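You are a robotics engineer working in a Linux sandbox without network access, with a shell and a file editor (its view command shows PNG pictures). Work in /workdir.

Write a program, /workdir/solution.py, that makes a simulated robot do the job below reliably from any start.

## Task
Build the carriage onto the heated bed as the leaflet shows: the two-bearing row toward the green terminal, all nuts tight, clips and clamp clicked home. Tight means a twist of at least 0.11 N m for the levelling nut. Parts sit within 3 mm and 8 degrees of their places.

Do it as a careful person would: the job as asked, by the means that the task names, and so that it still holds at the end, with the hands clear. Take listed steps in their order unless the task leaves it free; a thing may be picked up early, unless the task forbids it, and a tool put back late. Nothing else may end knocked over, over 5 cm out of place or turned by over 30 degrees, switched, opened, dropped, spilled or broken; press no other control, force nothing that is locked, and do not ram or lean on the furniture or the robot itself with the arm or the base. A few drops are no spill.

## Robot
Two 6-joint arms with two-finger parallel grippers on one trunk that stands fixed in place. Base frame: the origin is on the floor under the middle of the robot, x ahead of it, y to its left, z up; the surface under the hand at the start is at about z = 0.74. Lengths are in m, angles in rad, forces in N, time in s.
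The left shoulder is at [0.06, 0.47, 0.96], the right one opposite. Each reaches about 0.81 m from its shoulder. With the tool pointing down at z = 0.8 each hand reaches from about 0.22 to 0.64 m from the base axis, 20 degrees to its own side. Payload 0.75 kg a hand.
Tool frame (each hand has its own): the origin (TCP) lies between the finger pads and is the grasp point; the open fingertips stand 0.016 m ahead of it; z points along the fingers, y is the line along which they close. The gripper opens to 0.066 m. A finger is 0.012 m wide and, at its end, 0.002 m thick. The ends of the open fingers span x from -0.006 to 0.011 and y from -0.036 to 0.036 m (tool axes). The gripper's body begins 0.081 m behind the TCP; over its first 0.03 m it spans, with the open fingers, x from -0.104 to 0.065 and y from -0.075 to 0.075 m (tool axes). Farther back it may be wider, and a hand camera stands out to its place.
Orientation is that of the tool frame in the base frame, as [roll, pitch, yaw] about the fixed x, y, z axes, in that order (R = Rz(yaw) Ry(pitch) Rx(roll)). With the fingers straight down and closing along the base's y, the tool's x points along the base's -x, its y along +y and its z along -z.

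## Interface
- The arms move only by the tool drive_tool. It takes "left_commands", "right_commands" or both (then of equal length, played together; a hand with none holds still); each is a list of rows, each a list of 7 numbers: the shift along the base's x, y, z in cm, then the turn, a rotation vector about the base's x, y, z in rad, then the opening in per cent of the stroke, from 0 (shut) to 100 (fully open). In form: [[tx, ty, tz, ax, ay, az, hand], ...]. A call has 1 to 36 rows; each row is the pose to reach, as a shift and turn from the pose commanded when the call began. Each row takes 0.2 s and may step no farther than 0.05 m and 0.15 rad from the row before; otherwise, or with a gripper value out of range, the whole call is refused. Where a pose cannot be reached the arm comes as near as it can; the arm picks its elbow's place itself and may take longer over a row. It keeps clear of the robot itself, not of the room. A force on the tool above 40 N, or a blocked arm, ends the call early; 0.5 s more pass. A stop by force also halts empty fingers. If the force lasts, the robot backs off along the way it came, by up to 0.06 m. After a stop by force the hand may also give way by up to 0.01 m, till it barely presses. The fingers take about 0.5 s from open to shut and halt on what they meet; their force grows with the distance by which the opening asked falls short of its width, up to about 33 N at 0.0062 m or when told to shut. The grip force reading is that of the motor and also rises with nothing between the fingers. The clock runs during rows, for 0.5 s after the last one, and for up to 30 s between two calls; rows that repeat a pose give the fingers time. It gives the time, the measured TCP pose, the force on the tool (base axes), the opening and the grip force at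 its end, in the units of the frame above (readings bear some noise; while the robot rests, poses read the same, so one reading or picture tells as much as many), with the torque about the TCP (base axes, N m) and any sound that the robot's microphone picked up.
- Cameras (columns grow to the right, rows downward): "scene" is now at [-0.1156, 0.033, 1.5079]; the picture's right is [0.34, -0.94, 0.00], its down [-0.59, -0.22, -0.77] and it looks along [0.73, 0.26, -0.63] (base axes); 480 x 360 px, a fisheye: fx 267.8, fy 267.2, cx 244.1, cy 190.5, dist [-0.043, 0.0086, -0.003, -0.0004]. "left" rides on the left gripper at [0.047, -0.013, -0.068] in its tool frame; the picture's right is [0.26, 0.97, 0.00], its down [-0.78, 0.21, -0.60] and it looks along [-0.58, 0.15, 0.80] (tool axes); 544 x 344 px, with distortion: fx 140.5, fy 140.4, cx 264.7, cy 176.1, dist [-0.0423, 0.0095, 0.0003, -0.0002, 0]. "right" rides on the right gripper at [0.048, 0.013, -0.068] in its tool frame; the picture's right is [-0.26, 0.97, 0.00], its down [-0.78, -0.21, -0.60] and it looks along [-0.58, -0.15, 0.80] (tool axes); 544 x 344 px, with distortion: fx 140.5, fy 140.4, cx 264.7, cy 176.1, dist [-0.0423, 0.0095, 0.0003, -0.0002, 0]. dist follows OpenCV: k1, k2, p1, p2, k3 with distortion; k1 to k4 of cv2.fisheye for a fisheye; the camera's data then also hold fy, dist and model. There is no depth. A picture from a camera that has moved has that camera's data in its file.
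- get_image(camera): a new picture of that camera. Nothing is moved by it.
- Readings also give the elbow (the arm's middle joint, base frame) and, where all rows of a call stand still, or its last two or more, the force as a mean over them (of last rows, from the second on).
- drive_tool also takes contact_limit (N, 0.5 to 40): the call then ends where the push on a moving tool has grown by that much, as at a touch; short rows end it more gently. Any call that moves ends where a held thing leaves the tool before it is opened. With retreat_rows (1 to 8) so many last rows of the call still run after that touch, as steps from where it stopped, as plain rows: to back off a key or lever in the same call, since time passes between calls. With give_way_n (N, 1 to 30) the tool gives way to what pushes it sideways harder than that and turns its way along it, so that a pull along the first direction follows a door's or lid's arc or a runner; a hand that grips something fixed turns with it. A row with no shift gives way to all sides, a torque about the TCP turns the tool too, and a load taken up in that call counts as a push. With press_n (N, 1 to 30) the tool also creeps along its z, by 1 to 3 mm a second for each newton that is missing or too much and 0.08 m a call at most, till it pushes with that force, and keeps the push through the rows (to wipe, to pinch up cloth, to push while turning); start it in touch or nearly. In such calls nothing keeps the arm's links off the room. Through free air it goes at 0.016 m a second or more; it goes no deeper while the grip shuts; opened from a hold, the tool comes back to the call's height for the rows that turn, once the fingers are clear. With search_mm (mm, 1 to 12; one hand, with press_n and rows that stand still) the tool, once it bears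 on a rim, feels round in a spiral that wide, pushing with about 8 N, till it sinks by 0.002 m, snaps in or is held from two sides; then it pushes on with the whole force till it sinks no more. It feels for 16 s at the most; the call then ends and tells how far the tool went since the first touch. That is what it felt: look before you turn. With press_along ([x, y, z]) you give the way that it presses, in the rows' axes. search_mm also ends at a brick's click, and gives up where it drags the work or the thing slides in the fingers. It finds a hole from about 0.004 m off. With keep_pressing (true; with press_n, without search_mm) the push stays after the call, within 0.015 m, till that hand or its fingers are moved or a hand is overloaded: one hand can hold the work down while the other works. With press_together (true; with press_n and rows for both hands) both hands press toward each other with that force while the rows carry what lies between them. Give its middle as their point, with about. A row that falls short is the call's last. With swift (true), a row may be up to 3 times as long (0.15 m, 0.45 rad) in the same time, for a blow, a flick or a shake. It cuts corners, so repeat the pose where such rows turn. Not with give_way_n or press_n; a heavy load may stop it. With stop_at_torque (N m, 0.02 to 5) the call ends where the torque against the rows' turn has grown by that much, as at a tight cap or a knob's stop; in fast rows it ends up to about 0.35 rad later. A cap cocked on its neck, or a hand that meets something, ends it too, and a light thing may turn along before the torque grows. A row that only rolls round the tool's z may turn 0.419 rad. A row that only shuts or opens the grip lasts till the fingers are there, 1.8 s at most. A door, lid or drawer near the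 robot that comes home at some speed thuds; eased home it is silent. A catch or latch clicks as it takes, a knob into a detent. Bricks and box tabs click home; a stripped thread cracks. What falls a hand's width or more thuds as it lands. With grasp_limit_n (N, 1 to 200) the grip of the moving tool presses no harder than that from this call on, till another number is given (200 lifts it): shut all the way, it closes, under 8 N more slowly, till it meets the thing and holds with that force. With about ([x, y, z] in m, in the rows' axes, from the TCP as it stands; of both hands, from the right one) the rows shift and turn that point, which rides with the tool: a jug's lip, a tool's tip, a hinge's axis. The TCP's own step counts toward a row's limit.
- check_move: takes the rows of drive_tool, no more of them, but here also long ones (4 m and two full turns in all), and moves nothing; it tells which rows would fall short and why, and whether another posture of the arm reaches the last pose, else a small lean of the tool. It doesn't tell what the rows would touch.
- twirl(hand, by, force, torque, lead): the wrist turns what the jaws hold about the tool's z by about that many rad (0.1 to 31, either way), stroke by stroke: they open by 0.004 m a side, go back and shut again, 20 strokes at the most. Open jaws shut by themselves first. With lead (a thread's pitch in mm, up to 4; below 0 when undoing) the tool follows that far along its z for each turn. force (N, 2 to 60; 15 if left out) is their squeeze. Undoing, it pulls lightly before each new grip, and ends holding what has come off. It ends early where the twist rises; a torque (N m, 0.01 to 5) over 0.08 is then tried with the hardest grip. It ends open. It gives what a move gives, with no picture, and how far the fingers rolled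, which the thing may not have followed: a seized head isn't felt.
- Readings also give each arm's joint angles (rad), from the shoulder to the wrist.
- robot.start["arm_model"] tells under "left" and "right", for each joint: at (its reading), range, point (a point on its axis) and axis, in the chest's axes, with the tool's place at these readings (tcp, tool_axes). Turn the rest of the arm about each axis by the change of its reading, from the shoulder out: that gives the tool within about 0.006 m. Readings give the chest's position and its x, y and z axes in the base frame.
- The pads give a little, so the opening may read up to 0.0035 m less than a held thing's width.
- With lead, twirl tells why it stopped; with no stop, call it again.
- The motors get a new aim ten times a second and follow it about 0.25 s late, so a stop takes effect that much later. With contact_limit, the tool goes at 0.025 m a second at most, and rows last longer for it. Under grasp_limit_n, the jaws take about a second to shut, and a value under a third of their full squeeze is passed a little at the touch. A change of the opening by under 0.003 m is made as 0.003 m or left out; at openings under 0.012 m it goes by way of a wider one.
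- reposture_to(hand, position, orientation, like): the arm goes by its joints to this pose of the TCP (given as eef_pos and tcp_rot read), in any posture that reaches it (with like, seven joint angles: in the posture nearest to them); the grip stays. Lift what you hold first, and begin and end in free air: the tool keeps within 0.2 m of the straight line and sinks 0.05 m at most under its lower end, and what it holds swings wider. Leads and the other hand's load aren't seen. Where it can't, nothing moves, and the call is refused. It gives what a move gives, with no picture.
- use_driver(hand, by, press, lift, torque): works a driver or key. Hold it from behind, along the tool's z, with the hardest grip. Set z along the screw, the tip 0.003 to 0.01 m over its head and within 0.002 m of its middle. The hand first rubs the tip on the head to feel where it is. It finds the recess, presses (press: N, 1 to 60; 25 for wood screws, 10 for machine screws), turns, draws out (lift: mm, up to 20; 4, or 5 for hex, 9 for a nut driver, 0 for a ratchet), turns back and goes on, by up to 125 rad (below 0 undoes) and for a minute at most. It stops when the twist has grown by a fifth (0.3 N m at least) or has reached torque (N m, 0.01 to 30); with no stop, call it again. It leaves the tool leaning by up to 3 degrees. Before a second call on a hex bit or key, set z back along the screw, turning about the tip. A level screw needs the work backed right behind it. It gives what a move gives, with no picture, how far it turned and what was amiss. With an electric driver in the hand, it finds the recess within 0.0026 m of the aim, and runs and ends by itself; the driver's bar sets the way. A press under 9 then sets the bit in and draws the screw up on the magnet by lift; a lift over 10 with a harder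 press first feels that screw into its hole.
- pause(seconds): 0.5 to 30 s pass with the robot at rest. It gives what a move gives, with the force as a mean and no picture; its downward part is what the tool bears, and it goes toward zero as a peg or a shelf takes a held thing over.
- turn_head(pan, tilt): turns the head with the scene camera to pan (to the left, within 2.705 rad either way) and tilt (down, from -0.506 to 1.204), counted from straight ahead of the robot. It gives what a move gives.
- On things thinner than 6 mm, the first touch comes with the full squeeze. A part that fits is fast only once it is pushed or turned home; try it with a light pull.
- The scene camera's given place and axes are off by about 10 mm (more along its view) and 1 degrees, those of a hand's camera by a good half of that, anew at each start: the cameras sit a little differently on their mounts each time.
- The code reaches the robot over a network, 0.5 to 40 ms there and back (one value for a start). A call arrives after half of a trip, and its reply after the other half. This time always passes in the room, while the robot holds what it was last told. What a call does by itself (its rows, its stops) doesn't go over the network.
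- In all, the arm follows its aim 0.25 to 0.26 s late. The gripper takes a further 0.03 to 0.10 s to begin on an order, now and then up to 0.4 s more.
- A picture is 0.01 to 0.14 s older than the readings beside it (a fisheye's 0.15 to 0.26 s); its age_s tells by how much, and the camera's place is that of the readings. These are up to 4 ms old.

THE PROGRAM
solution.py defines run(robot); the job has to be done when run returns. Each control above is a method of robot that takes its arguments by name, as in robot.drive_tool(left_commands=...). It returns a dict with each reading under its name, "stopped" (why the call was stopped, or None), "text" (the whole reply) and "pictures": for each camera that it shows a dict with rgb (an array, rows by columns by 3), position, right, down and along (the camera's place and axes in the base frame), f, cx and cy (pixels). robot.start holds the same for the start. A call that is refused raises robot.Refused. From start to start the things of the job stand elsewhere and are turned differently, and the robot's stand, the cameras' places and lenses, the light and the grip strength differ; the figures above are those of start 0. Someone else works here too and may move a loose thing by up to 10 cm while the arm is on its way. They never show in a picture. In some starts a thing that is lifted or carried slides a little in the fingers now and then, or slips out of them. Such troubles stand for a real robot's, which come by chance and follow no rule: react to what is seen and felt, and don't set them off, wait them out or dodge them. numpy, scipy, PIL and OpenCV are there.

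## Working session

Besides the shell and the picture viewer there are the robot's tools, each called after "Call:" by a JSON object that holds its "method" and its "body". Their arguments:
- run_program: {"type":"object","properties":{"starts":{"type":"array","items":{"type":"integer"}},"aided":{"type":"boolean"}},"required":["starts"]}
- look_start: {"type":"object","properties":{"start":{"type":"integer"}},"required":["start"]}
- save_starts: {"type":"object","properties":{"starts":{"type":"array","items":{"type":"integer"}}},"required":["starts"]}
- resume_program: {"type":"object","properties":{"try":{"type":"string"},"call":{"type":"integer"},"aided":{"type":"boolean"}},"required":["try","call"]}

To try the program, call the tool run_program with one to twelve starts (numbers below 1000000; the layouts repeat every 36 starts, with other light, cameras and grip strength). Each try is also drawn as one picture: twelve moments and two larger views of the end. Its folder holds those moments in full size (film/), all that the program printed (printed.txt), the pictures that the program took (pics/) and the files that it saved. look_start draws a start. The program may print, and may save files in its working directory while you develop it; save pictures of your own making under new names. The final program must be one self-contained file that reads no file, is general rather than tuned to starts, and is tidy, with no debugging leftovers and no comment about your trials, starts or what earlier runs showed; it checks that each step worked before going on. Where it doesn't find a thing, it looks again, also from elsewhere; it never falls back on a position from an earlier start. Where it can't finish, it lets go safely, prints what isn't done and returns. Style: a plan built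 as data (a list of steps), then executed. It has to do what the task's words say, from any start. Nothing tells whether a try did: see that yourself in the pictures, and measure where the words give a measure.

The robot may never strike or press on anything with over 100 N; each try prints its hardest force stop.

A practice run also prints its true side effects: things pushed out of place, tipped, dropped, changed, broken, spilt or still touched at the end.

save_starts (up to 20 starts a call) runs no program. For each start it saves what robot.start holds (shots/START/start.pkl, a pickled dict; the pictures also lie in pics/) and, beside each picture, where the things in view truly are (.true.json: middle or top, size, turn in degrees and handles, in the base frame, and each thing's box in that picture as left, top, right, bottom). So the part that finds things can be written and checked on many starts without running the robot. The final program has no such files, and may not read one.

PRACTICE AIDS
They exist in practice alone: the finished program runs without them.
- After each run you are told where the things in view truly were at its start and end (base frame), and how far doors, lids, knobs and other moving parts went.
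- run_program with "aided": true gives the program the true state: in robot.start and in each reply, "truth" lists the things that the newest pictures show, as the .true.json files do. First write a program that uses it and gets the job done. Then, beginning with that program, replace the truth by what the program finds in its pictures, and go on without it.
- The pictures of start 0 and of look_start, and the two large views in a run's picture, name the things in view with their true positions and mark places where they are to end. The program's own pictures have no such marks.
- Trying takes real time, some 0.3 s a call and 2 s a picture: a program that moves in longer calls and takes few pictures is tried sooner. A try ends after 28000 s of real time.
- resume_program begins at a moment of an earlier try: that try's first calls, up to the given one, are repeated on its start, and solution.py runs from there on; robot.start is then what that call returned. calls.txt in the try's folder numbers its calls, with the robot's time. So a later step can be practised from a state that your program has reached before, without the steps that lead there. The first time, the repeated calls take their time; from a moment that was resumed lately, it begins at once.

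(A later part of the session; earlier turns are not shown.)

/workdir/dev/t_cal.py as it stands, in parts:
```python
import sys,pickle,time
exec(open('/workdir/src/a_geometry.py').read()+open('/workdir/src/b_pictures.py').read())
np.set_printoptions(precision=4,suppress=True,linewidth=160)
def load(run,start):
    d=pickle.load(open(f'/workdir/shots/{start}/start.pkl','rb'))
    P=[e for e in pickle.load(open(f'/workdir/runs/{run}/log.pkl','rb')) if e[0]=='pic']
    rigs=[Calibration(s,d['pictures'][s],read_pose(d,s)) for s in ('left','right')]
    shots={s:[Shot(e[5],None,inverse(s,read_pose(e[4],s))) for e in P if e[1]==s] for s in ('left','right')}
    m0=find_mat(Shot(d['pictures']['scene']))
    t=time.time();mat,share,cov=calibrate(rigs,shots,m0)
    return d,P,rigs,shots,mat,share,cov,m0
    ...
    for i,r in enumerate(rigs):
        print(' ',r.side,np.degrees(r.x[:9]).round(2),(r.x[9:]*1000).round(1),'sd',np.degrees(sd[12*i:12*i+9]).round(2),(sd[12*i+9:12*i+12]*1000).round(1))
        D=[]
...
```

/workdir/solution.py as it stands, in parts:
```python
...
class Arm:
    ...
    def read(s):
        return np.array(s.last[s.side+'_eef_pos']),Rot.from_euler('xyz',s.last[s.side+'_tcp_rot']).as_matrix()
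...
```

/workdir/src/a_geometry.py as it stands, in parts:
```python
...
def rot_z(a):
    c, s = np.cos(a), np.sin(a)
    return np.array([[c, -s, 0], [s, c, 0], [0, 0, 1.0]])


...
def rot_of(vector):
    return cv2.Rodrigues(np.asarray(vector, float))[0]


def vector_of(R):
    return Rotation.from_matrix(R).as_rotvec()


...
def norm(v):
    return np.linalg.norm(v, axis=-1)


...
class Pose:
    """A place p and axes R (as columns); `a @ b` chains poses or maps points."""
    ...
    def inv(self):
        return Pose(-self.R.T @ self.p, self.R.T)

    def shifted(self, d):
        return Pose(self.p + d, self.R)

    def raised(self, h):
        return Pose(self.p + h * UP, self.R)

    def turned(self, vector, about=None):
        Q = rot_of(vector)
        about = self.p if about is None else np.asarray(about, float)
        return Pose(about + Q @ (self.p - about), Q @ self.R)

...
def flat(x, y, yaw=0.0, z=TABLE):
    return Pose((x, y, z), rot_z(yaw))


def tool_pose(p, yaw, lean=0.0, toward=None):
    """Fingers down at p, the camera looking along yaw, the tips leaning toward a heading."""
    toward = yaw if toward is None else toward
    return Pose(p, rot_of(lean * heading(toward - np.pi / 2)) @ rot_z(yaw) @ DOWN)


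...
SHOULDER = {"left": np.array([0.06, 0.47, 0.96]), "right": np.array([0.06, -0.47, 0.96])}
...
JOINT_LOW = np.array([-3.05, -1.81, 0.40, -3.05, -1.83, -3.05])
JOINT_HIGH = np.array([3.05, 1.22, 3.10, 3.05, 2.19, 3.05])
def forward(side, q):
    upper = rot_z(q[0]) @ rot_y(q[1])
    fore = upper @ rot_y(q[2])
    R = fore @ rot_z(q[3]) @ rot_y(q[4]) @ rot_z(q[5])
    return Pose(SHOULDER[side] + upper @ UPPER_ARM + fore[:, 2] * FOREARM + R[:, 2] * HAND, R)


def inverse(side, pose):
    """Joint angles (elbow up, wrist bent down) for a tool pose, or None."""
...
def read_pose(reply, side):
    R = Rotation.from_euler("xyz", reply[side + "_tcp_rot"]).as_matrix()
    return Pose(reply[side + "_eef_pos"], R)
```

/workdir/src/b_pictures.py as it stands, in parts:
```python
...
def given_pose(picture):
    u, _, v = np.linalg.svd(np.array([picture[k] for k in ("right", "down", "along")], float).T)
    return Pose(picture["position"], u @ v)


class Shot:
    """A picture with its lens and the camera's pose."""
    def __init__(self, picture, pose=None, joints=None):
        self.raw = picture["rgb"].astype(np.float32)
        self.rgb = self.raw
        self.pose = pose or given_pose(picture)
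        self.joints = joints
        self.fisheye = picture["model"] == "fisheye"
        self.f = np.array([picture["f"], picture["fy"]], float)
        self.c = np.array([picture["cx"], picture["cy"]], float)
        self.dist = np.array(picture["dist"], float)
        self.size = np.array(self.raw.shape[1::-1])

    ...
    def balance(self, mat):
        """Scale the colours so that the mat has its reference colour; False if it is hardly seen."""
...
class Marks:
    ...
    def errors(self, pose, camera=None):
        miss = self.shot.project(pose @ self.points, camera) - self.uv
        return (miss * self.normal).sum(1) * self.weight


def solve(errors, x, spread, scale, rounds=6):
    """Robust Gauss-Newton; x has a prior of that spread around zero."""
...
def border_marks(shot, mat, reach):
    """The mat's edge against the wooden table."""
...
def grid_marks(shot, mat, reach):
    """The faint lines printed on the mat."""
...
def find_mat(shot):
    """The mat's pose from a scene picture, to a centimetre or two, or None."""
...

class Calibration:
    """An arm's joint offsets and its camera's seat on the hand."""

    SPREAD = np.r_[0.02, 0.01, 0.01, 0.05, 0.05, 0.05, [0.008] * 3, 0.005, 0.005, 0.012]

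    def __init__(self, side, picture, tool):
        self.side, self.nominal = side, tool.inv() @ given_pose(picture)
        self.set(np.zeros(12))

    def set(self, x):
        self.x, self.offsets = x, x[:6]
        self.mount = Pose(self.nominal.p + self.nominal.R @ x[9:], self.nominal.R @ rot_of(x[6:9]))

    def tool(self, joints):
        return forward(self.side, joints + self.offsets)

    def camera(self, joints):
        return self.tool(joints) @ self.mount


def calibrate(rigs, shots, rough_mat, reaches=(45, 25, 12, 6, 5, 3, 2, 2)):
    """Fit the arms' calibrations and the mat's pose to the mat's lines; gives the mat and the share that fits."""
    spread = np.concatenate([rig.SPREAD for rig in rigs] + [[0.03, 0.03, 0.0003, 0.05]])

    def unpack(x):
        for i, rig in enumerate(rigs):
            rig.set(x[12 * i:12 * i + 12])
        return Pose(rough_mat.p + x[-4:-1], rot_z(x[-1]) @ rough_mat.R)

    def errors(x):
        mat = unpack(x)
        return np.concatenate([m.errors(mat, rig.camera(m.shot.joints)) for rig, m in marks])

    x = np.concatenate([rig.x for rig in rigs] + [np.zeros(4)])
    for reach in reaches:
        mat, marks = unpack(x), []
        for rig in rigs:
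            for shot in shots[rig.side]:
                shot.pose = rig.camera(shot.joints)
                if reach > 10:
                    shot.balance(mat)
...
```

```bash
cd /workdir; python3 - <<'E'
import pickle,numpy as np,glob
np.set_printoptions(precision=1,suppress=True,linewidth=160,formatter={'float':lambda v:'%6.1f'%v})
o=pickle.load(open(sorted(glob.glob('runs/*/log.pkl'))[-1],'rb'))[-1]
q0=o[0][1]
for t,q,a,F in o: print('%5.1f'%t,(q-q0)[0:1]*1000/1.5,(a-q0)*1000,(q-a)*1000)
E
```

```text
  3.2 [   0.0] [  -5.7  -21.3   15.8    3.4  -12.2   -4.9] [   5.7   21.3  -15.8   -3.4   12.2    4.9]
  4.0 [   1.0] [  -4.1  -16.7   17.3    3.5   -6.5   -1.3] [   5.6   19.2  -14.3    0.5   10.5    5.3]
  4.7 [   2.0] [  -3.3  -15.0   18.0    9.6   -1.8   -1.1] [   6.3   20.0  -12.0   -1.6    9.8    9.1]
  5.4 [   3.0] [  -1.4  -13.6   21.9    9.9   -1.4    9.6] [   5.9   21.1  -12.9    2.1   13.4    2.4]
  6.1 [   4.0] [  -0.3  -12.3   31.3   16.3    0.8    9.0] [   6.3   22.3  -19.3   -0.3   15.2    7.0]
  6.8 [   5.0] [   1.4   -9.3   28.8   22.6    7.3   10.1] [   6.1   21.8  -13.8   -2.6   12.7    9.9]
  7.6 [   6.0] [   5.3   -7.8   34.4   22.9   10.8   21.0] [   3.7   22.8  -16.4    1.1   13.2    3.0]
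  8.3 [   7.0] [   3.8   -6.8   37.0   30.2   13.6   20.4] [   6.7   24.3  -16.0   -2.2   14.4    7.6]
  9.0 [   8.0] [   7.8   -4.3   41.2   28.7   17.4   23.2] [   4.2   24.3  -17.2    3.3   14.6    8.8]
  9.7 [   9.0] [   8.2   -3.7   46.1   35.5   21.2   34.8] [   5.3   26.2  -19.1    0.5   14.8    1.2]
 10.4 [  10.0] [  10.8    1.9   45.8   35.5   24.3   37.6] [   4.2   23.1  -15.8    4.5   15.7    2.4]
 11.2 [  11.0] [  12.8    5.4   48.8   41.5   34.7   37.5] [   3.7   22.1  -15.8    2.5    9.3    6.5]
 11.9 [  12.0] [  12.9    5.7   52.7   48.1   35.1   39.8] [   5.1   24.3  -16.7   -0.1   12.9    8.2]
 12.6 [  13.0] [  14.2    8.7   55.0   49.1   37.8   48.9] [   5.3   23.8  -16.0    2.9   14.2    3.1]
 13.3 [  12.0] [  14.2   10.6   53.4   49.0   44.8   48.4] [   3.8   19.4  -17.4   -1.0    3.2   -0.4]
 14.0 [  11.0] [  14.9   10.8   54.0   44.4   42.1   47.1] [   1.6   16.7  -21.0   -0.4    1.9   -3.1]
 14.7 [  10.0] [  13.9    9.8   55.1   45.7   30.1   41.6] [   1.1   15.2  -25.1   -5.7    9.9   -1.6]
 15.4 [   9.0] [  15.2   10.5   51.1   35.7   31.0   43.6] [  -1.7   12.0  -24.1    0.3    5.0   -7.6]
 16.2 [   8.0] [  14.3   10.9   49.4   36.4   29.3   36.2] [  -2.3    9.1  -25.4   -4.4    2.7   -4.2]
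 16.9 [   7.0] [  13.3   10.7   47.8   33.2   20.8   29.1] [  -2.8    6.8  -26.8   -5.2    7.2   -1.1]
 17.6 [   6.0] [  12.3    9.9   47.4   27.7   18.1   29.6] [  -3.3    5.1  -29.4   -3.7    5.9   -5.6]
 18.3 [   5.0] [  11.6    9.9   41.2   19.1   13.5   24.4] [  -4.1    2.6  -26.2    0.9    6.5   -4.4]
 19.0 [   4.0] [   7.3    9.7   38.7   20.1   10.8   19.5] [  -1.3    0.3  -26.7   -4.1    5.2   -3.5]
 19.8 [   3.0] [   6.8   10.2   34.4   11.8    7.4   15.5] [  -2.3   -2.7  -25.4    0.2    4.6   -3.5]
 20.5 [   2.0] [   6.8    9.2   33.6   10.7   -0.9    6.8] [  -3.8   -4.2  -27.6   -2.7    8.9    1.2]
 21.2 [   1.0] [   6.1    7.0   30.1    3.4   -1.8    7.2] [  -4.6   -4.5  -27.1    0.6    5.8   -3.2]
 21.9 [   0.0] [   3.7    4.8   25.8    4.9   -4.4    4.0] [  -3.7   -4.8  -25.8   -4.9    4.4   -4.0]
 22.6 [  -1.0] [  -0.3    1.8   25.4    3.2   -8.5   -7.4] [  -1.2   -4.3  -28.4   -7.2    4.5    3.4]
 23.4 [  -2.0] [  -0.6    0.6   18.5   -1.8  -11.6   -7.6] [  -2.4   -5.6  -24.5   -6.2    3.6   -0.4]
 24.1 [  -3.0] [  -1.6   -1.2   13.1   -8.6  -14.7  -12.7] [  -2.9   -6.3  -22.1   -3.4    2.7    0.7]
 24.9 [  -4.0] [  -3.2   -6.8   14.5  -14.7  -23.9  -18.8] [  -2.8   -3.2  -26.5   -1.3    7.9    2.8]
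 25.6 [  -5.0] [  -5.0   -8.4   11.2  -15.4  -30.1  -22.2] [  -2.5   -4.1  -26.2   -4.6   10.1    2.2]
 26.3 [  -6.0] [  -6.2  -10.0   10.4  -21.6  -31.5  -20.8] [  -2.8   -5.0  -28.4   -2.4    7.5   -3.2]
 27.0 [  -7.0] [  -9.3  -10.3    1.6  -20.8  -32.0  -32.2] [  -1.2   -7.2  -22.6   -7.2    4.0    4.2]
 27.8 [  -8.0] [  -9.7  -12.5    0.3  -25.6  -36.3  -32.6] [  -2.3   -7.5  -24.3   -6.4    4.3    0.6]
 28.5 [  -9.0] [ -11.1  -18.6   -0.7  -33.8  -46.9  -34.4] [  -2.4   -3.9  -26.3   -2.2   10.9   -1.6]
 29.2 [  -8.0] [ -10.7  -18.8   -1.1  -35.6  -45.3  -35.3] [  -1.3   -1.2  -22.9    3.6   13.3    3.3]
 29.9 [  -7.0] [ -10.6  -18.1   -3.6  -32.1  -37.2  -30.8] [   0.1    0.6  -17.4    4.1    9.2    2.8]
 30.6 [  -6.0] [ -10.0  -19.3   -1.9  -26.9  -31.2  -29.4] [   1.0    4.3  -16.1    2.9    7.2    5.4]
 31.4 [  -5.0] [ -10.2  -19.1   -0.9  -19.1  -31.8  -28.8] [   2.7    6.6  -14.1   -0.9   11.8    8.8]
 32.1 [  -4.0] [ -11.0  -19.8    0.5  -15.4  -26.4  -26.2] [   5.0    9.8  -12.5   -0.6   10.4   10.2]
 32.8 [  -3.0] [ -10.3  -19.7    3.8  -14.8  -24.4  -18.8] [   5.8   12.2  -12.8    2.8   12.4    6.8]
 33.5 [  -2.0] [  -9.3  -17.7    4.8   -8.0  -12.6  -13.7] [   6.3   12.7  -10.8   -0.0    4.6    5.7]
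 34.2 [  -1.0] [  -8.2  -18.6    9.3   -5.2  -11.8  -13.7] [   6.7   16.1  -12.3    1.2    7.8    9.7]
 34.9 [   0.0] [  -7.4  -18.9   12.3    2.4  -10.6   -7.1] [   7.4   18.9  -12.3   -2.4   10.6    7.1]
 35.7 [   1.0] [  -5.5  -17.0   15.6    2.4   -6.2   -6.2] [   7.0   19.5  -12.6    1.6   10.2   10.2]
 36.4 [   2.0] [  -4.1  -14.5   17.7    8.0   -4.7    1.8] [   7.1   19.5  -11.7    0.0   12.7    6.2]
 37.2 [   3.0] [  -0.4  -13.1   28.1    9.0   -1.7    4.1] [   4.9   20.6  -19.1    3.0   13.7    7.9]
 37.9 [   4.0] [  -0.1  -11.1   26.5   18.1    3.3    7.5] [   6.1   21.1  -14.5   -2.1   12.7    8.5]
 38.6 [   5.0] [   1.6   -9.6   28.3   18.2    7.2   15.2] [   5.9   22.1  -13.3    1.8   12.8    4.8]
 39.4 [   5.0] [   2.5   -9.7   29.1   18.2    6.4   16.1] [   5.0   22.2  -14.1    1.8   13.6    3.9]
 40.1 [   5.0] [   2.7  -10.6   31.1   18.3    5.3   16.3] [   4.8   23.1  -16.1    1.7   14.7    3.7]
 40.8 [   5.0] [   3.3   -9.5   29.5   17.1    7.7   18.5] [   4.2   22.0  -14.5    2.9   12.3    1.5]
 42.3 [   5.0] [   3.5   -9.5   31.1   17.1    6.1   18.6] [   4.0   22.0  -16.1    2.9   13.9    1.4]
 43.8 [   5.0] [   2.9   -8.5   30.8   18.2    7.1   16.6] [   4.6   21.0  -15.8    1.8   12.9    3.4]
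 45.3 [   5.0] [   3.1   -8.7   32.3   18.2    5.8   16.7] [   4.4   21.2  -17.3    1.8   14.2    3.3]
```

```bash
cd /workdir/dev; python3 - <<'E'
from t_cal import *
for run,st in [('006_start7',7),('006_start11',11)]:
    d,P,rigs,shots,mat,share,cov,m0=load(run,st)
    for r in rigs:
        E=[e for e in P if e[1]==r.side]
        rel=[read_pose(e[4],r.side).inv()@given_pose(e[5]) for e in E]
        print(r.side,np.mean([q.p for q in rel],0)*1000,np.std([q.p for q in rel],0)*1000,vector_of(Rotation.from_matrix([q.R for q in rel]).mean().as_matrix()))
        if r.side=='right' and st==11: continue
        for s,e in list(zip(shots[r.side],E))[-5:]:
            for reach in (3,2):
                M=[grid_marks(s,mat,reach),border_marks(s,mat,reach)]
                x,c=solve(lambda x:np.concatenate([m.errors(mat,s.pose.turned(x[:3]).shifted(x[3:])) for m in M]),np.zeros(6),[0.02]*3+[0.006]*3,0.25)
                s.pose=s.pose.turned(x[:3]).shifted(x[3:])
            print('  eef',np.array(e[4][r.side+'_eef_pos'])*1000,'cam given',e[5]['position']*1000,'true',(s.pose.p*1000).round(1),e[4][r.side+'_joint angles'])
E
```

```text
left [ 47.2484 -12.7927 -67.3882] [0.5157 0.5976 0.2653] [-0.5437 -0.419   1.264 ]
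  eef [358.8 153.  827.1] cam given [312.3 139.5 895.1] true [303.  138.  906.9] [0.813, 0.478, 0.0, 1.703, 0.007, 0.965, 0.81]
  eef [358.8 153.2 827.3] cam given [312.1 139.4 894.7] true [302.7 137.9 906.7] [0.815, 0.476, 0.0, 1.703, 0.0, 0.965, 0.815]
  eef [357.9 153.7 827.7] cam given [311.5 140.1 895.4] true [302.2 138.3 907. ] [0.815, 0.476, 0.0, 1.705, 0.002, 0.97, 0.815]
  eef [358.  152.6 827.7] cam given [311.3 139.3 895.5] true [301.9 137.7 907.2] [0.815, 0.476, 0.0, 1.705, 0.005, 0.967, 0.815]
  eef [358.  152.6 827.7] cam given [311.3 139.2 895.4] true [302.  137.8 907.2] [0.815, 0.476, 0.0, 1.705, 0.005, 0.965, 0.815]
right [ 47.375   12.0584 -67.8455] [0.7128 0.7544 0.2635] [-0.4481 -0.5828  1.7591]
  eef [ 358.1 -153.2  825.7] cam given [ 311.6 -141.4  893.8] true [ 309.6 -146.1  903.1] [0.815, 0.483, 0.0, 1.702, 0.003, 0.969, 0.81]
  eef [ 359.1 -153.4  825.7] cam given [ 312.6 -141.3  893.4] true [ 310.2 -146.5  902.8] [0.815, 0.482, 0.0, 1.702, -0.003, 0.965, 0.815]
  eef [ 358.4 -153.3  825.5] cam given [ 311.8 -141.4  893.4] true [ 309.7 -146.2  902.8] [0.815, 0.482, 0.0, 1.705, 0.002, 0.965, 0.815]
  eef [ 358.1 -153.8  825.7] cam given [ 311.6 -141.7  893.8] true [ 309.4 -146.4  903. ] [0.815, 0.48, 0.0, 1.705, -0.002, 0.967, 0.815]
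  eef [ 358.3 -153.3  825.6] cam given [ 311.6 -141.4  893.5] true [ 309.5 -146.4  902.8] [0.815, 0.48, 0.0, 1.707, 0.0, 0.963, 0.817]
left [ 47.6711 -12.2027 -67.6141] [0.5303 0.588  0.2112] [-0.5435 -0.4183  1.264 ]
  eef [358.8 154.1 827. ] cam given [311.4 142.1 894.8] true [322.  136.5 881. ] [0.812, 0.476, 0.0, 1.709, 0.007, 0.962, 0.81]
  eef [358.6 154.2 827. ] cam given [311.2 142.1 894.9] true [322.  136.6 881.2] [0.812, 0.475, 0.0, 1.709, 0.007, 0.962, 0.81]
  eef [358.4 154.2 827.1] cam given [311.  142.1 895. ] true [322.4 136.5 881.4] [0.812, 0.475, 0.0, 1.71, 0.007, 0.962, 0.812]
  eef [358.3 154.2 827.3] cam given [310.9 142.2 895.1] true [321.8 136.5 881.5] [0.812, 0.473, 0.0, 1.71, 0.007, 0.962, 0.812]
  eef [358.1 154.2 827.5] cam given [311.  142.2 895.2] true [321.6 136.6 881.6] [0.812, 0.473, 0.0, 1.71, 0.007, 0.962, 0.812]
right [ 47.5237  13.0968 -67.5617] [0.5765 0.6473 0.2788] [-0.4481 -0.5823  1.7591]
```

```bash
cd /workdir/dev; python3 - <<'E'
from t_cal import *
for run in ['005_start0','006_start7','006_start11']:
    P=[e for e in pickle.load(open(f'/workdir/runs/{run}/log.pkl','rb')) if e[0]=='pic']
    for side in ['left','right']:
        E=[e for e in P if e[1]==side]
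        T=[read_pose(e[4],side) for e in E];C=[given_pose(e[5]) for e in E]
        A=np.vstack([np.c_[t.R,np.eye(3)] for t in T]);b=np.concatenate([c.p-t.p for c,t in zip(C,T)])
        x=np.linalg.lstsq(A,b,rcond=None)[0];r=(A@x-b).reshape(-1,3)*1000
        rr=np.array([vector_of((t.R.T@c.R)@(T[0].R.T@C[0].R).T) for t,c in zip(T,C)])
        sg=-1 if side=='left' else 1
        J=np.array([np.array(e[4][side+'_joint angles'])[[0,1,3,4,5,6]]*[sg,1,1,sg,1,sg] for e in E])
        Q=np.array([inverse(side,t) for t in T])
        m=Pose(x[:3],Rotation.from_matrix([t.R.T@c.R for t,c in zip(T,C)]).mean().as_matrix())
        Qc=np.array([inverse(side,c@m.inv()) for c in C])
        print(side,(x*1000).round(2),'res',r.std(0).round(2),'rot',(rr.std(0)*1000).round(1),'J-Q',((J-Q).std(0)*1000).round(1),'J-Qc',((J-Qc).std(0)*1000).round(1))
print(np.array([[*e[4]['chest position'],*e[4]['chest axes'][0]] for e in E[:6]]))
E
```

```text
left [ 47.59 -12.61 -67.87   0.67   0.42  -0.38] res [0.11 0.12 0.21] rot [0.7 0.9 0.7] J-Q [0.8 0.8 1.1 1.4 0.9 1.4] J-Qc [0.7 0.9 1.3 0.9 0.9 0.9]
right [ 47.63  12.55 -67.47   0.94   0.18   0.23] res [0.12 0.13 0.13] rot [0.8 0.6 0.7] J-Q [0.9 0.8 1.3 4.2 1.2 4. ] J-Qc [0.8 1.4 2.  1.5 1.5 1.6]
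left [ 47.58 -12.56 -67.75   0.67  -0.62  -0.28] res [0.19 0.16 0.12] rot [1.  0.6 0.6] J-Q [0.5 0.7 0.8 1.2 1.1 1.1] J-Qc [0.7 0.6 1.3 0.7 0.8 0.9]
right [ 47.57  12.55 -68.05   0.6   -0.97  -0.29] res [0.17 0.14 0.16] rot [0.9 1.  0.7] J-Q [0.7 0.8 1.1 1.1 1.2 1.3] J-Qc [0.6 0.8 0.8 1.2 0.9 1. ]
left [ 47.43 -12.53 -67.75  -0.41   0.76  -0.24] res [0.17 0.12 0.1 ] rot [0.9 0.8 0.5] J-Q [0.6 0.9 1.4 1.4 1.4 1.3] J-Qc [0.6 0.8 1.4 1.3 1.2 1.2]
right [ 47.52  12.64 -67.95  -0.13   0.99  -0.32] res [0.15 0.12 0.22] rot [0.9 1.  0.5] J-Q [0.5 0.9 1.4 1.  1.6 1.2] J-Qc [0.5 0.8 0.8 0.8 1.  0.9]
[[-0.0001 -0.      0.9599  1.      0.      0.    ]
 [-0.0001 -0.      0.9599  1.      0.      0.    ]
 [-0.0001 -0.      0.9599  1.      0.      0.    ]
 [-0.0001 -0.      0.9599  1.      0.      0.    ]
 [-0.0001 -0.      0.9599  1.      0.      0.    ]
 [-0.0001 -0.      0.9599  1.      0.      0.    ]]
```

```bash
cd /workdir; python3 - <<'E'
s=open('src/b_pictures.py').read()
s=s.replace('''self.c = np.array([picture["cx"], picture["cy"]], float)''','''self.c = np.array([picture["cx"], picture["cy"]], float) - 0.5''')
i=s.index('class Calibration:')
s=s[:i]+'''class Calibration:
    """An arm's joint offsets, its sag, its stand's lean and its camera's seat on the hand."""

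    SPREAD = np.r_[0.02, 0.01, 0.01, 0.05, 0.05, 0.05, [0.008] * 3, 0.005, 0.005, 0.012,
                   0.005, 0.005, 0.0005, [0.002] * 3, 0.003, 0.003]

    def __init__(self, side, picture, tool):
        self.side, self.nominal = side, tool.inv() @ given_pose(picture)
        self.set(np.zeros(len(self.SPREAD)))

    def set(self, x):
        self.x = x
        self.mount = Pose(self.nominal.p + self.nominal.R @ x[9:12], self.nominal.R @ rot_of(x[6:9]))
        self.stand = Pose().turned([x[12], x[13], 0], SHOULDER[self.side]).shifted(x[15:18])

    def offsets(self, q):
        load = np.sin([q[1] + 0.2, q[1] + q[2]])
        return self.x[:6] + [0, self.x[18] * load[0], self.x[19] * load[1], 0, 0, 0]

    def tool(self, joints):
        return self.stand @ forward(self.side, joints + self.offsets(joints))

    def camera(self, joints):
        return self.tool(joints) @ self.mount

    def joints_for(self, pose):
        q = inverse(self.side, self.stand.inv() @ pose)
        return None if q is None else q - self.offsets(q)


def calibrate(rigs, shots, rough_mat, reaches=(45, 25, 12, 6, 5, 3, 2, 2)):
    """Fit the arms' calibrations and the mat's pose to the mat's lines; gives the mat and the share that fits."""
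    spread = np.concatenate([rig.SPREAD for rig in rigs] + [[0.03, 0.03, 0.05]])

    def unpack(x):
        for rig, part in zip(rigs, np.split(x[:-3], len(rigs))):
            rig.set(part)
        return flat(*(rough_mat.p[:2] + x[-3:-1]), rough_mat.yaw + x[-1])

    def errors(x):
        mat = unpack(x)
        return np.concatenate([m.errors(mat, rig.camera(m.shot.joints)) for rig, m in marks])

    x = np.concatenate([rig.x for rig in rigs] + [np.zeros(3)])
    for reach in reaches:
        mat, marks = unpack(x), []
        for rig in rigs:
            for shot in shots[rig.side]:
                shot.pose = rig.camera(shot.joints)
                if reach > 10:
                    shot.balance(mat)
                marks.append((rig, border_marks(shot, mat, reach)))
                if reach < 6:
                    marks.append((rig, grid_marks(shot, mat, reach)))
        x, covariance = solve(errors, x, spread, max(0.25, reach / 10), 4)
    good = np.abs(errors(x)) < 0.5
    return unpack(x), good.mean() if good.sum() > 200 else 0.0, covariance


'''
s=s.replace("0.005, 0.005, 0.0005, [0.002] * 3, 0.003, 0.003]","0.005, 0.005, [0.002] * 3, 0.003, 0.003]").replace("x[15:18]","x[14:17]").replace("self.x[18] * load[0], self.x[19] * load[1]","self.x[17] * load[0], self.x[18] * load[1]")
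open('src/b_pictures.py','w').write(s)
t=open('dev/t_cal.py').read()
t=t.replace("(r.x[9:]*1000).round(1),'sd',np.degrees(sd[12*i:12*i+9]).round(2),(sd[12*i+9:12*i+12]*1000).round(1))","(r.x[9:]*1000).round(1),'sd',(sd[19*i+9:19*i+12]*1000).round(1))")
open('dev/t_cal.py','w').write(t)
E
python3 dev/t_cal.py
cat > src/d_arm.py <<'E'
# ---------------------------------------------------------------- moving an arm

STROKE = 0.066
PLAY = np.array([3.5, 12.0, 5.0, 1.5, 2.5, 2.5]) * 1e-3      # half of each joint's dead band
FINE = np.array([0.6, 0.9, 1.2, 2.5, 2.5, 6.0]) * 1e-3       # smallest step worth asking of a joint


class Trouble(Exception):
    """A step did not work out."""


class Arm:
    """One arm, steered in true poses through its calibration and the play of its joints."""

    def __init__(self, robot, side):
        self.robot, self.side = robot, side
        self.rig = Calibration(side, robot.start["pictures"][side], read_pose(robot.start, side))
        self.opening, self.play = STROKE, np.zeros(6)
        self.take(robot.start)
        self.aim = self.joints.copy()

    def take(self, reply):
        self.reply = reply
        q = inverse(self.side, read_pose(reply, self.side))
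        if q is None:
            mirror = -1 if self.side == "left" else 1
            q = np.array(reply[self.side + "_joint angles"])[[0, 1, 3, 4, 5, 6]] * [mirror, 1, 1, mirror, 1, mirror]
        self.joints = q
        self.width = reply[self.side + "_width"]

    @property
    def pose(self):
        return self.rig.tool(self.joints)

    def slack(self, pose):
        """How far the joints stay from their limits at this pose; negative if it is out of reach."""
        q = self.rig.joints_for(pose)
        if q is None:
            return -1.0
        return min((q - JOINT_LOW).min(), (JOINT_HIGH - q).min(), q[4] - 0.25)

    def drive(self, aims, **options):
        """Send the joint aims as rows of one call."""
        start, before = forward(self.side, self.aim), self.joints
        rows = []
        for q in aims:
            pose = forward(self.side, q)
            rows.append([*(100 * (pose.p - start.p)), *vector_of(pose.R @ start.R.T),
                         100 * min(1.0, self.opening / STROKE)])
        self.take(self.robot.drive_tool(**{self.side + "_commands": rows}, **options))
        moved = self.joints - before
        self.play = np.clip(self.play + aims[-1] - self.aim - moved, -PLAY, PLAY)
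        sliding = (np.abs(moved) > 0.012) & (moved * (aims[-1] - self.aim) > 0)
        self.play[sliding] = (np.sign(moved) * PLAY)[sliding]
        self.aim = aims[-1].copy()
        if self.reply["stopped"]:
            self.aim, self.play = self.joints.copy(), np.zeros(6)
        return self.reply["stopped"]

    def route(self, start, goal, step):
        """Joint values along a straight line, rolling the hand the way its joint allows."""
        first = self.rig.joints_for(start)
        if first is None or self.rig.joints_for(goal) is None:
            raise Trouble("a pose is out of reach")
        axis = np.cross(start.R[:, 2], goal.R[:, 2])
        swing = axis / (norm(axis) + 1e-12) * np.arctan2(norm(axis), start.R[:, 2] @ goal.R[:, 2])
        short = Pose(R=(rot_of(swing) @ start.R).T @ goal.R).yaw
        for roll in (short, short - np.sign(short) * 2 * np.pi):
            count = int(max(1, np.ceil(norm(goal.p - start.p) / step), np.ceil(np.hypot(norm(swing), roll) / 0.13)))
            path = [first] + [self.rig.joints_for(Pose(start.p + s * (goal.p - start.p),
                                                       rot_of(s * swing) @ start.R @ rot_z(s * roll)))
                              for s in np.arange(1, count + 1) / count]
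            if all(q is not None for q in path) and np.abs(np.diff(path, axis=0)).max() < 1.5:
                return path[1:]
        first, last = self.joints, self.rig.joints_for(goal)
        count = int(np.ceil(np.abs(last - first).sum() / 0.13 + norm(goal.p - start.p) / step))
        return list(np.linspace(first, last, count + 1)[1:])

    def follow(self, path, rest=1, **options):
        """Run along joint values, taking up each joint's play where it turns back."""
        lag, play, here, aims = self.aim - self.joints - self.play, self.play, self.joints, []
        for q in path:
            worth = np.abs(q - here) > FINE
            play = np.where(worth, np.sign(q - here) * PLAY, play)
            here = np.where(worth, q, here)
            aims.append(here + lag + play)
        aims += aims[-1:] * rest
        for i in range(0, len(aims), 20):
            if self.drive(aims[i:i + 20], **options):
                return self.reply["stopped"]
        return None

    def move(self, *goals, step=0.03, rest=1):
        """Through free air along straight lines."""
        path, start = [], self.pose
        for goal in goals:
            path, start = path + self.route(start, goal, step), goal
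        stopped = self.follow(path, rest)
        if stopped:
            raise Trouble(f"the {self.side} arm was stopped: {stopped}")

    def miss(self, goal):
        pose = self.pose
        return goal.p - pose.p, vector_of(goal.R @ pose.R.T)

    def settle(self, goal, within=0.0006, tries=8, height=0.0012, angle=0.02):
        """Correct until the tool stands at the goal; gives the sideways miss."""
        for _ in range(tries):
            shift, turn = self.miss(goal)
            if norm(shift[:2]) < within and abs(shift[2]) < height and norm(turn) < angle:
                break
            self.follow([self.correction(goal)], rest=0)
        return norm(self.miss(goal)[0][:2])

    def correction(self, goal):
        """Joint values for a small correction; the wrist is left alone while it is nearly right."""
        q = self.rig.joints_for(goal)
        if q is None:
            raise Trouble("a pose is out of reach")
        q[3:] = np.where(np.abs(q - self.joints)[3:] < 0.009, self.joints[3:], q[3:])
        for _ in range(2):
            p = self.rig.tool(q).p
            J = np.stack([(self.rig.tool(q + 1e-5 * e).p - p) / 1e-5 for e in np.eye(6)[:3]], 1)
            q[:3] += np.linalg.solve(J.T @ J + 1e-4 * np.eye(3), J.T @ (goal.p - p))
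        return q

    def grip(self, opening, force=None):
        self.opening = opening
        self.drive([self.aim], **({} if force is None else {"grasp_limit_n": force}))
        return self.width

    def look(self):
        picture = self.robot.get_image(camera=self.side)["pictures"][self.side]
        return Shot(picture, self.rig.camera(self.joints), self.joints)


E
cat > dev/harness.py <<'E'
# ---- development harness
import pickle, time, os
np.set_printoptions(precision=4, suppress=True, linewidth=170)
class Rec:
    def __init__(s, robot, n0=0):
        s.r=robot; s.start=robot.start; s.Refused=robot.Refused; s.log=[]; s.n=n0; s.truth=robot.start.get('truth'); s.t0=time.time(); s.npic=0
    def __getattr__(s, name):
        if name.startswith('__'): raise AttributeError(name)
        def call(**kw):
            t=time.time(); r=getattr(s.r,name)(**kw); s.n+=1
            if r.get('truth'): s.truth=r['truth']
            s.log.append((s.n,name,kw,r,time.time()-t)); return r
        return call
    def save(s):
        pickle.dump((s.start,s.log),open('rec.pkl','wb'))
        for n in set(l[1] for l in s.log):
            t=[l[4] for l in s.log if l[1]==n]; say('time',n,len(t),round(sum(t),1))
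        print('real',round(time.time()-s.t0))
def say(*a):
    with open('say.txt','a') as f: print(*a,file=f)
def show(arm,goal,tag=''):
    d,r=arm.miss(goal); say(f'[{arm.robot.n}] {tag} {arm.side[0]} at',(arm.pose.p*1000).round(1),'miss',(d*1000).round(1),np.degrees(r).round(1),'lag',((arm.aim-arm.joints)*1000).round(0),'F',arm.reply[arm.side+'_ft_force'],'w',arm.width,arm.reply['stopped'] or '',arm.reply.get('sound',''))
E
cat > dev/e4.py <<'E'
PARK={'left':tool_pose((0.30,0.45,0.95),0),'right':tool_pose((0.30,-0.45,0.95),0)}
VIEWS=[(0.38,0.2,0.86,0,0,0),(0.38,0.2,0.86,-1.5,0,0),(0.38,0.05,0.86,0,0,0),(0.38,0.05,0.86,1.3,0,0),(0.40,0.15,0.86,1.5,0.5,-1.5),(0.40,0.15,0.86,1.5,0.4,1.5),(0.5,0.0,0.86,0.6,0.55,-0.8),(0.5,0.0,0.86,-0.8,0.55,-0.8),(0.56,0.05,0.86,-2,0.6,-0.7),(0.45,0.2,0.86,-3.0,0.0,0),(0.40,0.2,0.86,0,-0.4,0)]
def setup(robot):
    arms={s:Arm(robot,s) for s in ('left','right')}
    for a in arms.values(): a.move(PARK[a.side])
    robot.turn_head(pan=0.0,tilt=0.9)
    m0=find_mat(Shot(robot.get_image(camera='scene')['pictures']['scene']))
    shots={}
    for a,sg in [(arms['right'],-1),(arms['left'],1)]:
        shots[a.side]=[]
        for x,y,z,yaw,t,az in VIEWS:
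            g=tool_pose((x,sg*y,z),sg*yaw,t,sg*az);a.move(g);show(a,g,'view');shots[a.side].append(a.look())
        a.move(PARK[a.side])
    mat,share,cov=calibrate([a.rig for a in arms.values()],shots,m0)
    say('mat',m0.p,mat.p,mat.yaw,share)
    for a in arms.values(): say(a.rig.x)
    return arms,mat,shots
def checkpoint(robot,arms,name,**extra):
    st={s:{k:v for k,v in a.__dict__.items() if k not in('robot','rig','reply')}|{'x':a.rig.x,'nom':(a.rig.nominal.p,a.rig.nominal.R)} for s,a in arms.items()}
    pickle.dump((robot.n,st,extra),open(f'ck_{name}.pkl','wb'));print('checkpoint',name,robot.n)
def run(robot):
    robot=Rec(robot)
    try:
        arms,mat,shots=setup(robot);checkpoint(robot,arms,'cal',mat=(*mat.p[:2],mat.yaw))
        L=arms['left']
        for p,yaw,t in [((0.42,0.15,0.83),0.3,0),((0.5,0.3,0.83),-1,0),((0.5,0.05,0.83),-0.7,0.5)]:
            g=tool_pose(p,yaw,t);L.move(g);show(L,g,'move')
            for k in range(6): L.follow([L.correction(g)],rest=0);show(L,g,' fix')
            for k in range(8):
                g=g.raised(-0.003);L.follow([L.correction(g)],rest=0);show(L,g,' down')
            L.move(g.raised(0.05))
    finally: robot.save()
E
cat src/a_geometry.py src/b_pictures.py src/d_arm.py dev/harness.py dev/e4.py > solution.py
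```

```text
005_start0 [ 0.2929 -0.2446  0.74  ] 0.0 -> [ 0.3024 -0.2473  0.74  ] 0.4183769689044376 0.9483423284502699 3.7397377490997314
  left [-0.05  0.04 -0.17  1.49 -0.41 -0.12  0.31 -0.06 -0.03] [-2.4 -2.3 11.2  0.8  0.8  0.1 -0.5 -0.2 -0.6 -0.1] sd [0.3 0.1 0.2]
     rms [ 0.06  0.07  0.05  0.22  0.19  0.13 33.73 18.35] max [ 0.12  0.19  0.12  0.65  0.39  0.39 46.   34.  ]
  right [ 0.7   1.01 -0.01 -0.91 -2.75 -0.12  0.1  -0.11 -0.07] [ -1.8  -3.    4.3   2.8 -12.   -0.2   0.5   1.7  -1.8   0.7] sd [0.4 0.2 0.1]
     rms [ 0.1   0.08  0.05  0.24  0.35  0.21 28.37 18.95] max [ 0.19  0.13  0.09  0.44  0.67  0.53 42.   25.  ]
006_start7 [ 0.2598 -0.2234  0.74  ] -0.06981317007977318 -> [ 0.2893 -0.2484  0.74  ] -0.2809386711941095 0.9860541427399507 5.702220916748047
  left [-0.12 -0.    0.49 -0.46  0.01  1.53 -0.89  0.31  0.32] [ -3.8  -0.6 -12.4  -2.5   0.3  -0.2   2.7   1.6  -1.   -1.9] sd [0.5 0.1 0.1]
     rms [ 0.09  0.07  0.07  0.26  0.36  0.21 33.73 27.43] max [ 0.19  0.13  0.17  0.62  0.68  0.53 44.   39.  ]
  right [-1.41 -0.34  0.29  4.04  1.99 -4.54  0.25  0.32  0.07] [ 2.9  0.3 -3.6  6.6 -0.1  0.1 -2.6 -1.1  2.2 -1.7] sd [0.4 0.1 0.1]
     rms [ 0.09  0.05  0.04  0.22  0.27  0.2  34.7  29.45] max [ 0.18  0.09  0.11  0.37  0.55  0.41 52.   44.  ]
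006_start11 [ 0.29  -0.268  0.74 ] 0.0 -> [ 0.3035 -0.2469  0.74  ] 0.04570027589498297 0.9728800611153552 5.657435655593872
  left [-1.28 -0.13  0.34  3.94 -2.95 -1.95 -0.25 -0.71 -0.56] [-3.1  1.6 11.7  6.4 -4.3 -0.4 -0.3  0.2  0.9  1.9] sd [0.3 0.1 0.1]
     rms [ 0.1   0.08  0.07  0.22  0.35  0.23 43.27 26.77] max [ 0.26  0.17  0.16  0.49  0.74  0.52 63.   40.  ]
  right [-0.95  0.16 -0.09  3.04 -2.43 -4.52  0.52 -0.18 -0.28] [ 0.6 -2.8  3.   4.3 -2.7  0.4  0.2  0.9  0.6  1.9] sd [0.4 0.1 0.1]
     rms [ 0.05  0.07  0.07  0.25  0.22  0.23 38.01 27.86] max [ 0.12  0.17  0.15  0.63  0.61  0.43 53.   39.  ]
```

Call:
{"method": "run_program", "body": {"starts": [7], "aided": true}}

```text
start 7: the program ran to its end; ended at 124 s after 100 calls; force stops 0; side effects: none; picture: runs/008_start7/film.png
truly, at the start (base frame, m): heated bed middle [0.495, 0.035, 0.76], turned -94.0 degrees; carriage plate middle [0.561, 0.244, 0.762], turned -98.0 degrees; silicone spacer middle [0.388, 0.313, 0.749], turned -128.0 degrees; silicone spacer middle [0.318, 0.138, 0.749], turned 21.0 degrees; silicone spacer middle [0.301, 0.31, 0.749], turned 38.0 degrees; silicone spacer middle [0.341, 0.082, 0.749], turned -81.0 degrees; linear bearing middle [0.386, -0.221, 0.752], turned 174.0 degrees; linear bearing middle [0.426, -0.225, 0.752], turned 174.0 degrees; linear bearing middle [0.466, -0.229, 0.752], turned 174.0 degrees; levelling nut middle [0.34, 0.013, 0.748], turned -51.0 degrees; levelling nut middle [0.725, -0.262, 0.748], turned -75.0 degrees; levelling nut middle [0.624, -0.155, 0.748], turned -1.0 degrees; levelling nut middle [0.53, -0.191, 0.748], turned -147.0 degrees; bearing clip middle [0.406, 0.269, 0.747], turned -79.0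 degrees; bearing clip middle [0.378, -0.103, 0.747], turned -34.0 degrees; bearing clip middle [0.323, -0.066, 0.747], turned -104.0 degrees
truly, at the end (base frame, m): heated bed middle [0.495, 0.035, 0.76], turned -94.0 degrees; carriage plate middle [0.561, 0.244, 0.762], turned -98.0 degrees; silicone spacer middle [0.388, 0.313, 0.749], turned -128.0 degrees; silicone spacer middle [0.318, 0.138, 0.749], turned 21.0 degrees; silicone spacer middle [0.301, 0.31, 0.749], turned 38.0 degrees; silicone spacer middle [0.341, 0.082, 0.749], turned -81.0 degrees; linear bearing middle [0.386, -0.221, 0.752], turned 174.0 degrees; linear bearing middle [0.426, -0.225, 0.752], turned 174.0 degrees; levelling nut middle [0.34, 0.013, 0.748], turned -51.0 degrees; levelling nut middle [0.725, -0.262, 0.748], turned -75.0 degrees; levelling nut middle [0.624, -0.155, 0.748], turned -1.0 degrees; levelling nut middle [0.53, -0.191, 0.748], turned -147.0 degrees; bearing clip middle [0.406, 0.269, 0.747], turned -79.0 degrees; bearing clip middle [0.378, -0.103, 0.747], turned -34.0 degrees; bearing clip middle [0.323, -0.066, 0.747], turned -104.0 degrees; belt clamp middle [0.358, 0.211, 0.746], turned 63.0 degrees
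checkpoint cal 52
real 161
```

```bash
cd /workdir; cut -c1-150 runs/008*/say.txt | grep -v view
```

```text
mat [ 0.2797 -0.2288  0.74  ] [ 0.289  -0.2486  0.74  ] -0.005584488722492113 0.9765684051398337
[-0.0025  0.0059  0.0078 -0.0078 -0.0044  0.027  -0.0164  0.0059  0.006  -0.004  -0.0006 -0.0129 -0.0038  0.0019 -0.0003  0.0031  0.0035 -0.0025 -0.00
[-0.0239 -0.0053  0.0014  0.0719  0.0336 -0.0787  0.004   0.0054  0.001   0.003   0.0001 -0.0035  0.0047 -0.0004  0.0002 -0.003  -0.0006 -0.0003  0.00
[53] move l at [410.1 153.7 813.7] miss [ 9.9 -3.7 16.3] [-1.6  0.2  0.8] lag [ -2.  23. -39.  -1.  18.  -4.] F [-6.8, 6.9, 0.9] w 0.066  
[54]  fix l at [419.3 150.  829.4] miss [0.7 0.  0.6] [-0.5 -0.3 -0.2] lag [  7.  -6. -31.  -7.  11.   8.] F [-0.4, -0.1, -4.4] w 0.066  
[55]  fix l at [420.8 148.4 831.6] miss [-0.8  1.6 -1.6] [ 0.1  0.1 -0.3] lag [  7.  -7. -13.  -3.   1.   6.] F [6.2, -5.6, -3.2] w 0.066  
[56]  fix l at [421.5 149.3 831.4] miss [-1.5  0.7 -1.4] [ 0.4  0.3 -0.3] lag [  6.  -4. -15.  -2.  10.   4.] F [7.2, -7.7, -3.1] w 0.066  
[57]  fix l at [420.5 150.8 830.5] miss [-0.5 -0.8 -0.5] [ 0.1  0.3 -0.2] lag [  0.  -3. -15.  -7.  12.   5.] F [8.0, -5.8, -2.7] w 0.066  
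[58]  fix l at [419.3 151.8 829.6] miss [ 0.7 -1.8  0.4] [ 0.1  0.1 -0.2] lag [ -2.  20. -23.  -5.  15.   4.] F [-0.1, 0.1, 0.4] w 0.066  
[59]  fix l at [418.2 151.4 828.7] miss [ 1.8 -1.4  1.3] [-0.2 -0.1 -0.2] lag [ -1.  22. -33.  -7.  18.   7.] F [-5.3, 5.8, 1.5] w 0.066  
[60]  down l at [419.  150.6 826.9] miss [ 1.  -0.6  0.1] [-0.4 -0.2 -0.1] lag [ -1.  23. -34.  -7.  14.   6.] F [-6.8, 7.6, -0.2] w 0.066  
[61]  down l at [420.5 148.9 825.8] miss [-0.5  1.1 -1.8] [ 0.1  0.3 -0.1] lag [ -1.  25. -21.  -7.  13.   7.] F [2.1, 0.2, 1.7] w 0.066  
[62]  down l at [419.2 150.3 819.9] miss [ 0.8 -0.3  1.1] [-0.4 -0.3 -0.2] lag [  5.  24. -22.  -6.  13.   6.] F [-0.9, 1.2, 1.7] w 0.066  
[63]  down l at [419.5 149.9 817.3] miss [0.5 0.1 0.7] [-0.2 -0.1 -0.2] lag [  6.  20. -18.  -6.   8.   7.] F [2.1, -2.4, 1.4] w 0.066  
[64]  down l at [419.3 150.3 814.3] miss [ 0.7 -0.3  0.7] [ 0.1  0.2 -0.2] lag [  6.  28. -27.  -5.  17.   6.] F [2.0, -1.6, 2.6] w 0.066  
[65]  down l at [419.1 150.4 810.6] miss [ 0.9 -0.4  1.4] [-0.4 -0.3 -0.1] lag [  7.  23. -33.  -6.   9.   5.] F [-7.8, 6.0, 2.2] w 0.066  
[66]  down l at [420.1 149.6 808.7] miss [-0.1  0.4  0.3] [-0.2 -0.2 -0.2] lag [  7.  19. -20.  -5.   2.   6.] F [-2.9, 3.9, 1.1] w 0.066  
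[67]  down l at [421.6 148.1 806.3] miss [-1.6  1.9 -0.3] [ 0.3  0.4 -0.2] lag [  7.  21. -15.  -6.   7.   7.] F [0.7, -2.3, 2.4] w 0.066  
[69] move l at [500.7 300.9 829.3] miss [-0.7 -0.9  0.7] [ 1.  -2.3 -0.6] lag [ -7.   4.   1.  30. -31. -14.] F [-9.2, 3.0, 1.4] w 0.066  
[70]  fix l at [505.1 297.5 834.2] miss [-5.1  2.5 -4.2] [0.4 0.6 0.8] lag [-14. -22.  22.  33. -38. -33.] F [10.0, -3.2, -2.6] w 0.066  
[71]  fix l at [500.  299.4 830.4] miss [-0.   0.6 -0.4] [-0.  -0.  -0.1] lag [ -5. -20.  19.  30. -33. -30.] F [9.3, -3.7, -2.2] w 0.066  
[72]  fix l at [499.9 299.5 830.5] miss [ 0.1  0.5 -0.5] [-0.  -0.  -0.1] lag [ -4. -19.  18.  30. -33. -31.] F [8.6, -3.6, -2.9] w 0.066  
[73]  fix l at [498.  300.9 827.1] miss [ 2.  -0.9  2.9] [ 0.  -0.1 -0.2] lag [ -5.   3.   5.  31. -22. -31.] F [3.0, -2.0, 0.9] w 0.066  
[74]  fix l at [496.  301.8 827.2] miss [ 4.  -1.8  2.8] [-0.3 -0.7 -0.3] lag [ -5.   3.  -7.  30. -23. -29.] F [-8.1, 2.2, -0.2] w 0.066  
[75]  fix l at [499.4 300.8 830.6] miss [ 0.6 -0.8 -0.6] [-0.  -0.3 -0.3] lag [ -6.   4.  -6.  32. -29. -30.] F [-6.6, 2.5, 0.3] w 0.066  
[76]  down l at [501.6 300.1 829.7] miss [-1.6 -0.1 -2.7] [ 0.2  0.3 -0.3] lag [-12.   8.   7.  31. -29. -30.] F [-1.4, 1.3, 2.0] w 0.066  
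[77]  down l at [500.2 300.9 823.5] miss [-0.2 -0.9  0.5] [-0.1 -0.3 -0.3] lag [-14.   8.   7.  31. -28. -30.] F [-1.6, 2.0, 2.1] w 0.066  
[78]  down l at [501.4 300.1 822.4] miss [-1.4 -0.1 -1.4] [ 0.1  0.1 -0.3] lag [-15.   8.  12.  32. -32. -30.] F [-0.8, -0.3, 2.2] w 0.066  
[79]  down l at [500.7 299.5 818. ] miss [-0.7  0.5 -0. ] [ 0.1  0.1 -0.3] lag [-15.   7.  14.  32. -31. -28.] F [2.1, 0.1, 2.7] w 0.066  
[80]  down l at [497.4 300.5 812.8] miss [ 2.6 -0.5  2.2] [-0.2 -0.6 -0.3] lag [-14.   7.   6.  31. -29. -27.] F [-3.7, 1.6, 1.9] w 0.066  
[81]  down l at [498.  300.4 810.3] miss [ 2.  -0.4  1.7] [-0.1 -0.4 -0.3] lag [ -8.   6.   1.  30. -35. -27.] F [-6.3, 2.5, 2.5] w 0.066  
[82]  down l at [502.  298.5 809.7] miss [-2.   1.5 -0.7] [ 0.3  0.6 -0.4] lag [ -7.   9.   2.  32. -25. -28.] F [-2.1, -0.1, 1.7] w 0.066  
[83]  down l at [498.7 299.9 805.9] miss [1.3 0.1 0.1] [ 0.1  0.1 -0.4] lag [ -5.  12.   4.  31. -21. -27.] F [1.2, -0.3, 2.6] w 0.066  
[85] move l at [495.   47.8 827.5] miss [5.  2.2 2.5] [0.4 0.4 1. ] lag [ -6.  14. -30.  38.   2. -40.] F [-7.4, 7.9, 2.0] w 0.066  
[86]  fix l at [502.   51.1 829.5] miss [-2.  -1.1  0.5] [ 0.  -0.1 -0.1] lag [ -2.  11. -25.  39.   5. -47.] F [-7.4, 8.0, 0.9] w 0.066  
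[87]  fix l at [502.   51.5 829.4] miss [-2.  -1.5  0.6] [ 0.2 -0.5 -0.8] lag [-10. -13. -10.  41.   1. -35.] F [7.3, -7.4, -2.6] w 0.066  
[88]  fix l at [500.7  50.5 829. ] miss [-0.7 -0.5  1. ] [ 0.1 -0.4 -0.5] lag [-11. -16.  -9.  36.   2. -33.] F [8.9, -9.0, -2.7] w 0.066  
[89]  fix l at [500.3  50.2 829.1] miss [-0.3 -0.2  0.9] [ 0.1 -0.4 -0.4] lag [-12. -18.  -8.  38.   2. -37.] F [9.3, -8.2, -3.3] w 0.066  
[90]  fix l at [500.2  49.9 829.2] miss [-0.2  0.1  0.8] [-0.  -0.3 -0.3] lag [-11. -21.  -5.  35.   1. -36.] F [9.1, -8.2, -3.5] w 0.066  
[91]  fix l at [499.9  49.7 831.5] miss [ 0.1  0.3 -1.5] [ 0.1 -0.2 -0.3] lag [-11. -18.  -7.  36.   2. -36.] F [9.5, -7.9, -3.4] w 0.066  
[92]  down l at [498.8  50.3 828.6] miss [ 1.2 -0.3 -1.6] [ 0.3 -0.2 -0.3] lag [ -4.  10. -12.  38.   1. -36.] F [2.8, -4.3, 1.3] w 0.066  
[93]  down l at [498.7  50.4 825.3] miss [ 1.3 -0.4 -1.3] [ 0.2 -0.3 -0.3] lag [ -3.  17. -24.  36.   5. -33.] F [-4.7, 2.5, 3.0] w 0.066  
[94]  down l at [497.9  51.  817.4] miss [ 2.1 -1.   3.6] [-0.  -0.7 -0.2] lag [ -3.  16. -35.  41.  12. -39.] F [-7.3, 6.7, 2.3] w 0.066  
[95]  down l at [500.1  49.1 818.5] miss [-0.1  0.9 -0.5] [-0.  -0.4 -0.1] lag [-10.  14. -28.  49.   5. -40.] F [-8.2, 7.7, 1.2] w 0.066  
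[96]  down l at [500.8  49.3 816.3] miss [-0.8  0.7 -1.3] [-0.1 -0.1  0.2] lag [ -2.  14.  -9.  44.  -4. -44.] F [1.2, -1.5, 2.3] w 0.066  
[97]  down l at [500.2  50.4 810.6] miss [-0.2 -0.4  1.4] [ 0.  -0.2  0.1] lag [ -3.  13.  -7.  46.  -4. -51.] F [1.7, -1.5, 3.5] w 0.066  
[98]  down l at [500.9  50.1 807.8] miss [-0.9 -0.1  1.2] [ 0.1 -0.1  0.1] lag [-10.  13. -18.  47.   3. -53.] F [-0.8, 2.5, 3.2] w 0.066  
[99]  down l at [500.8  50.4 805.8] miss [-0.8 -0.4  0.2] [ 0.2 -0.3 -0.5] lag [-11.  15. -19.  43.   6. -49.] F [0.6, -0.1, 2.5] w 0.066  
time get_image 23 33.9
time drive_tool 76 121.8
time turn_head 1 1.9
```

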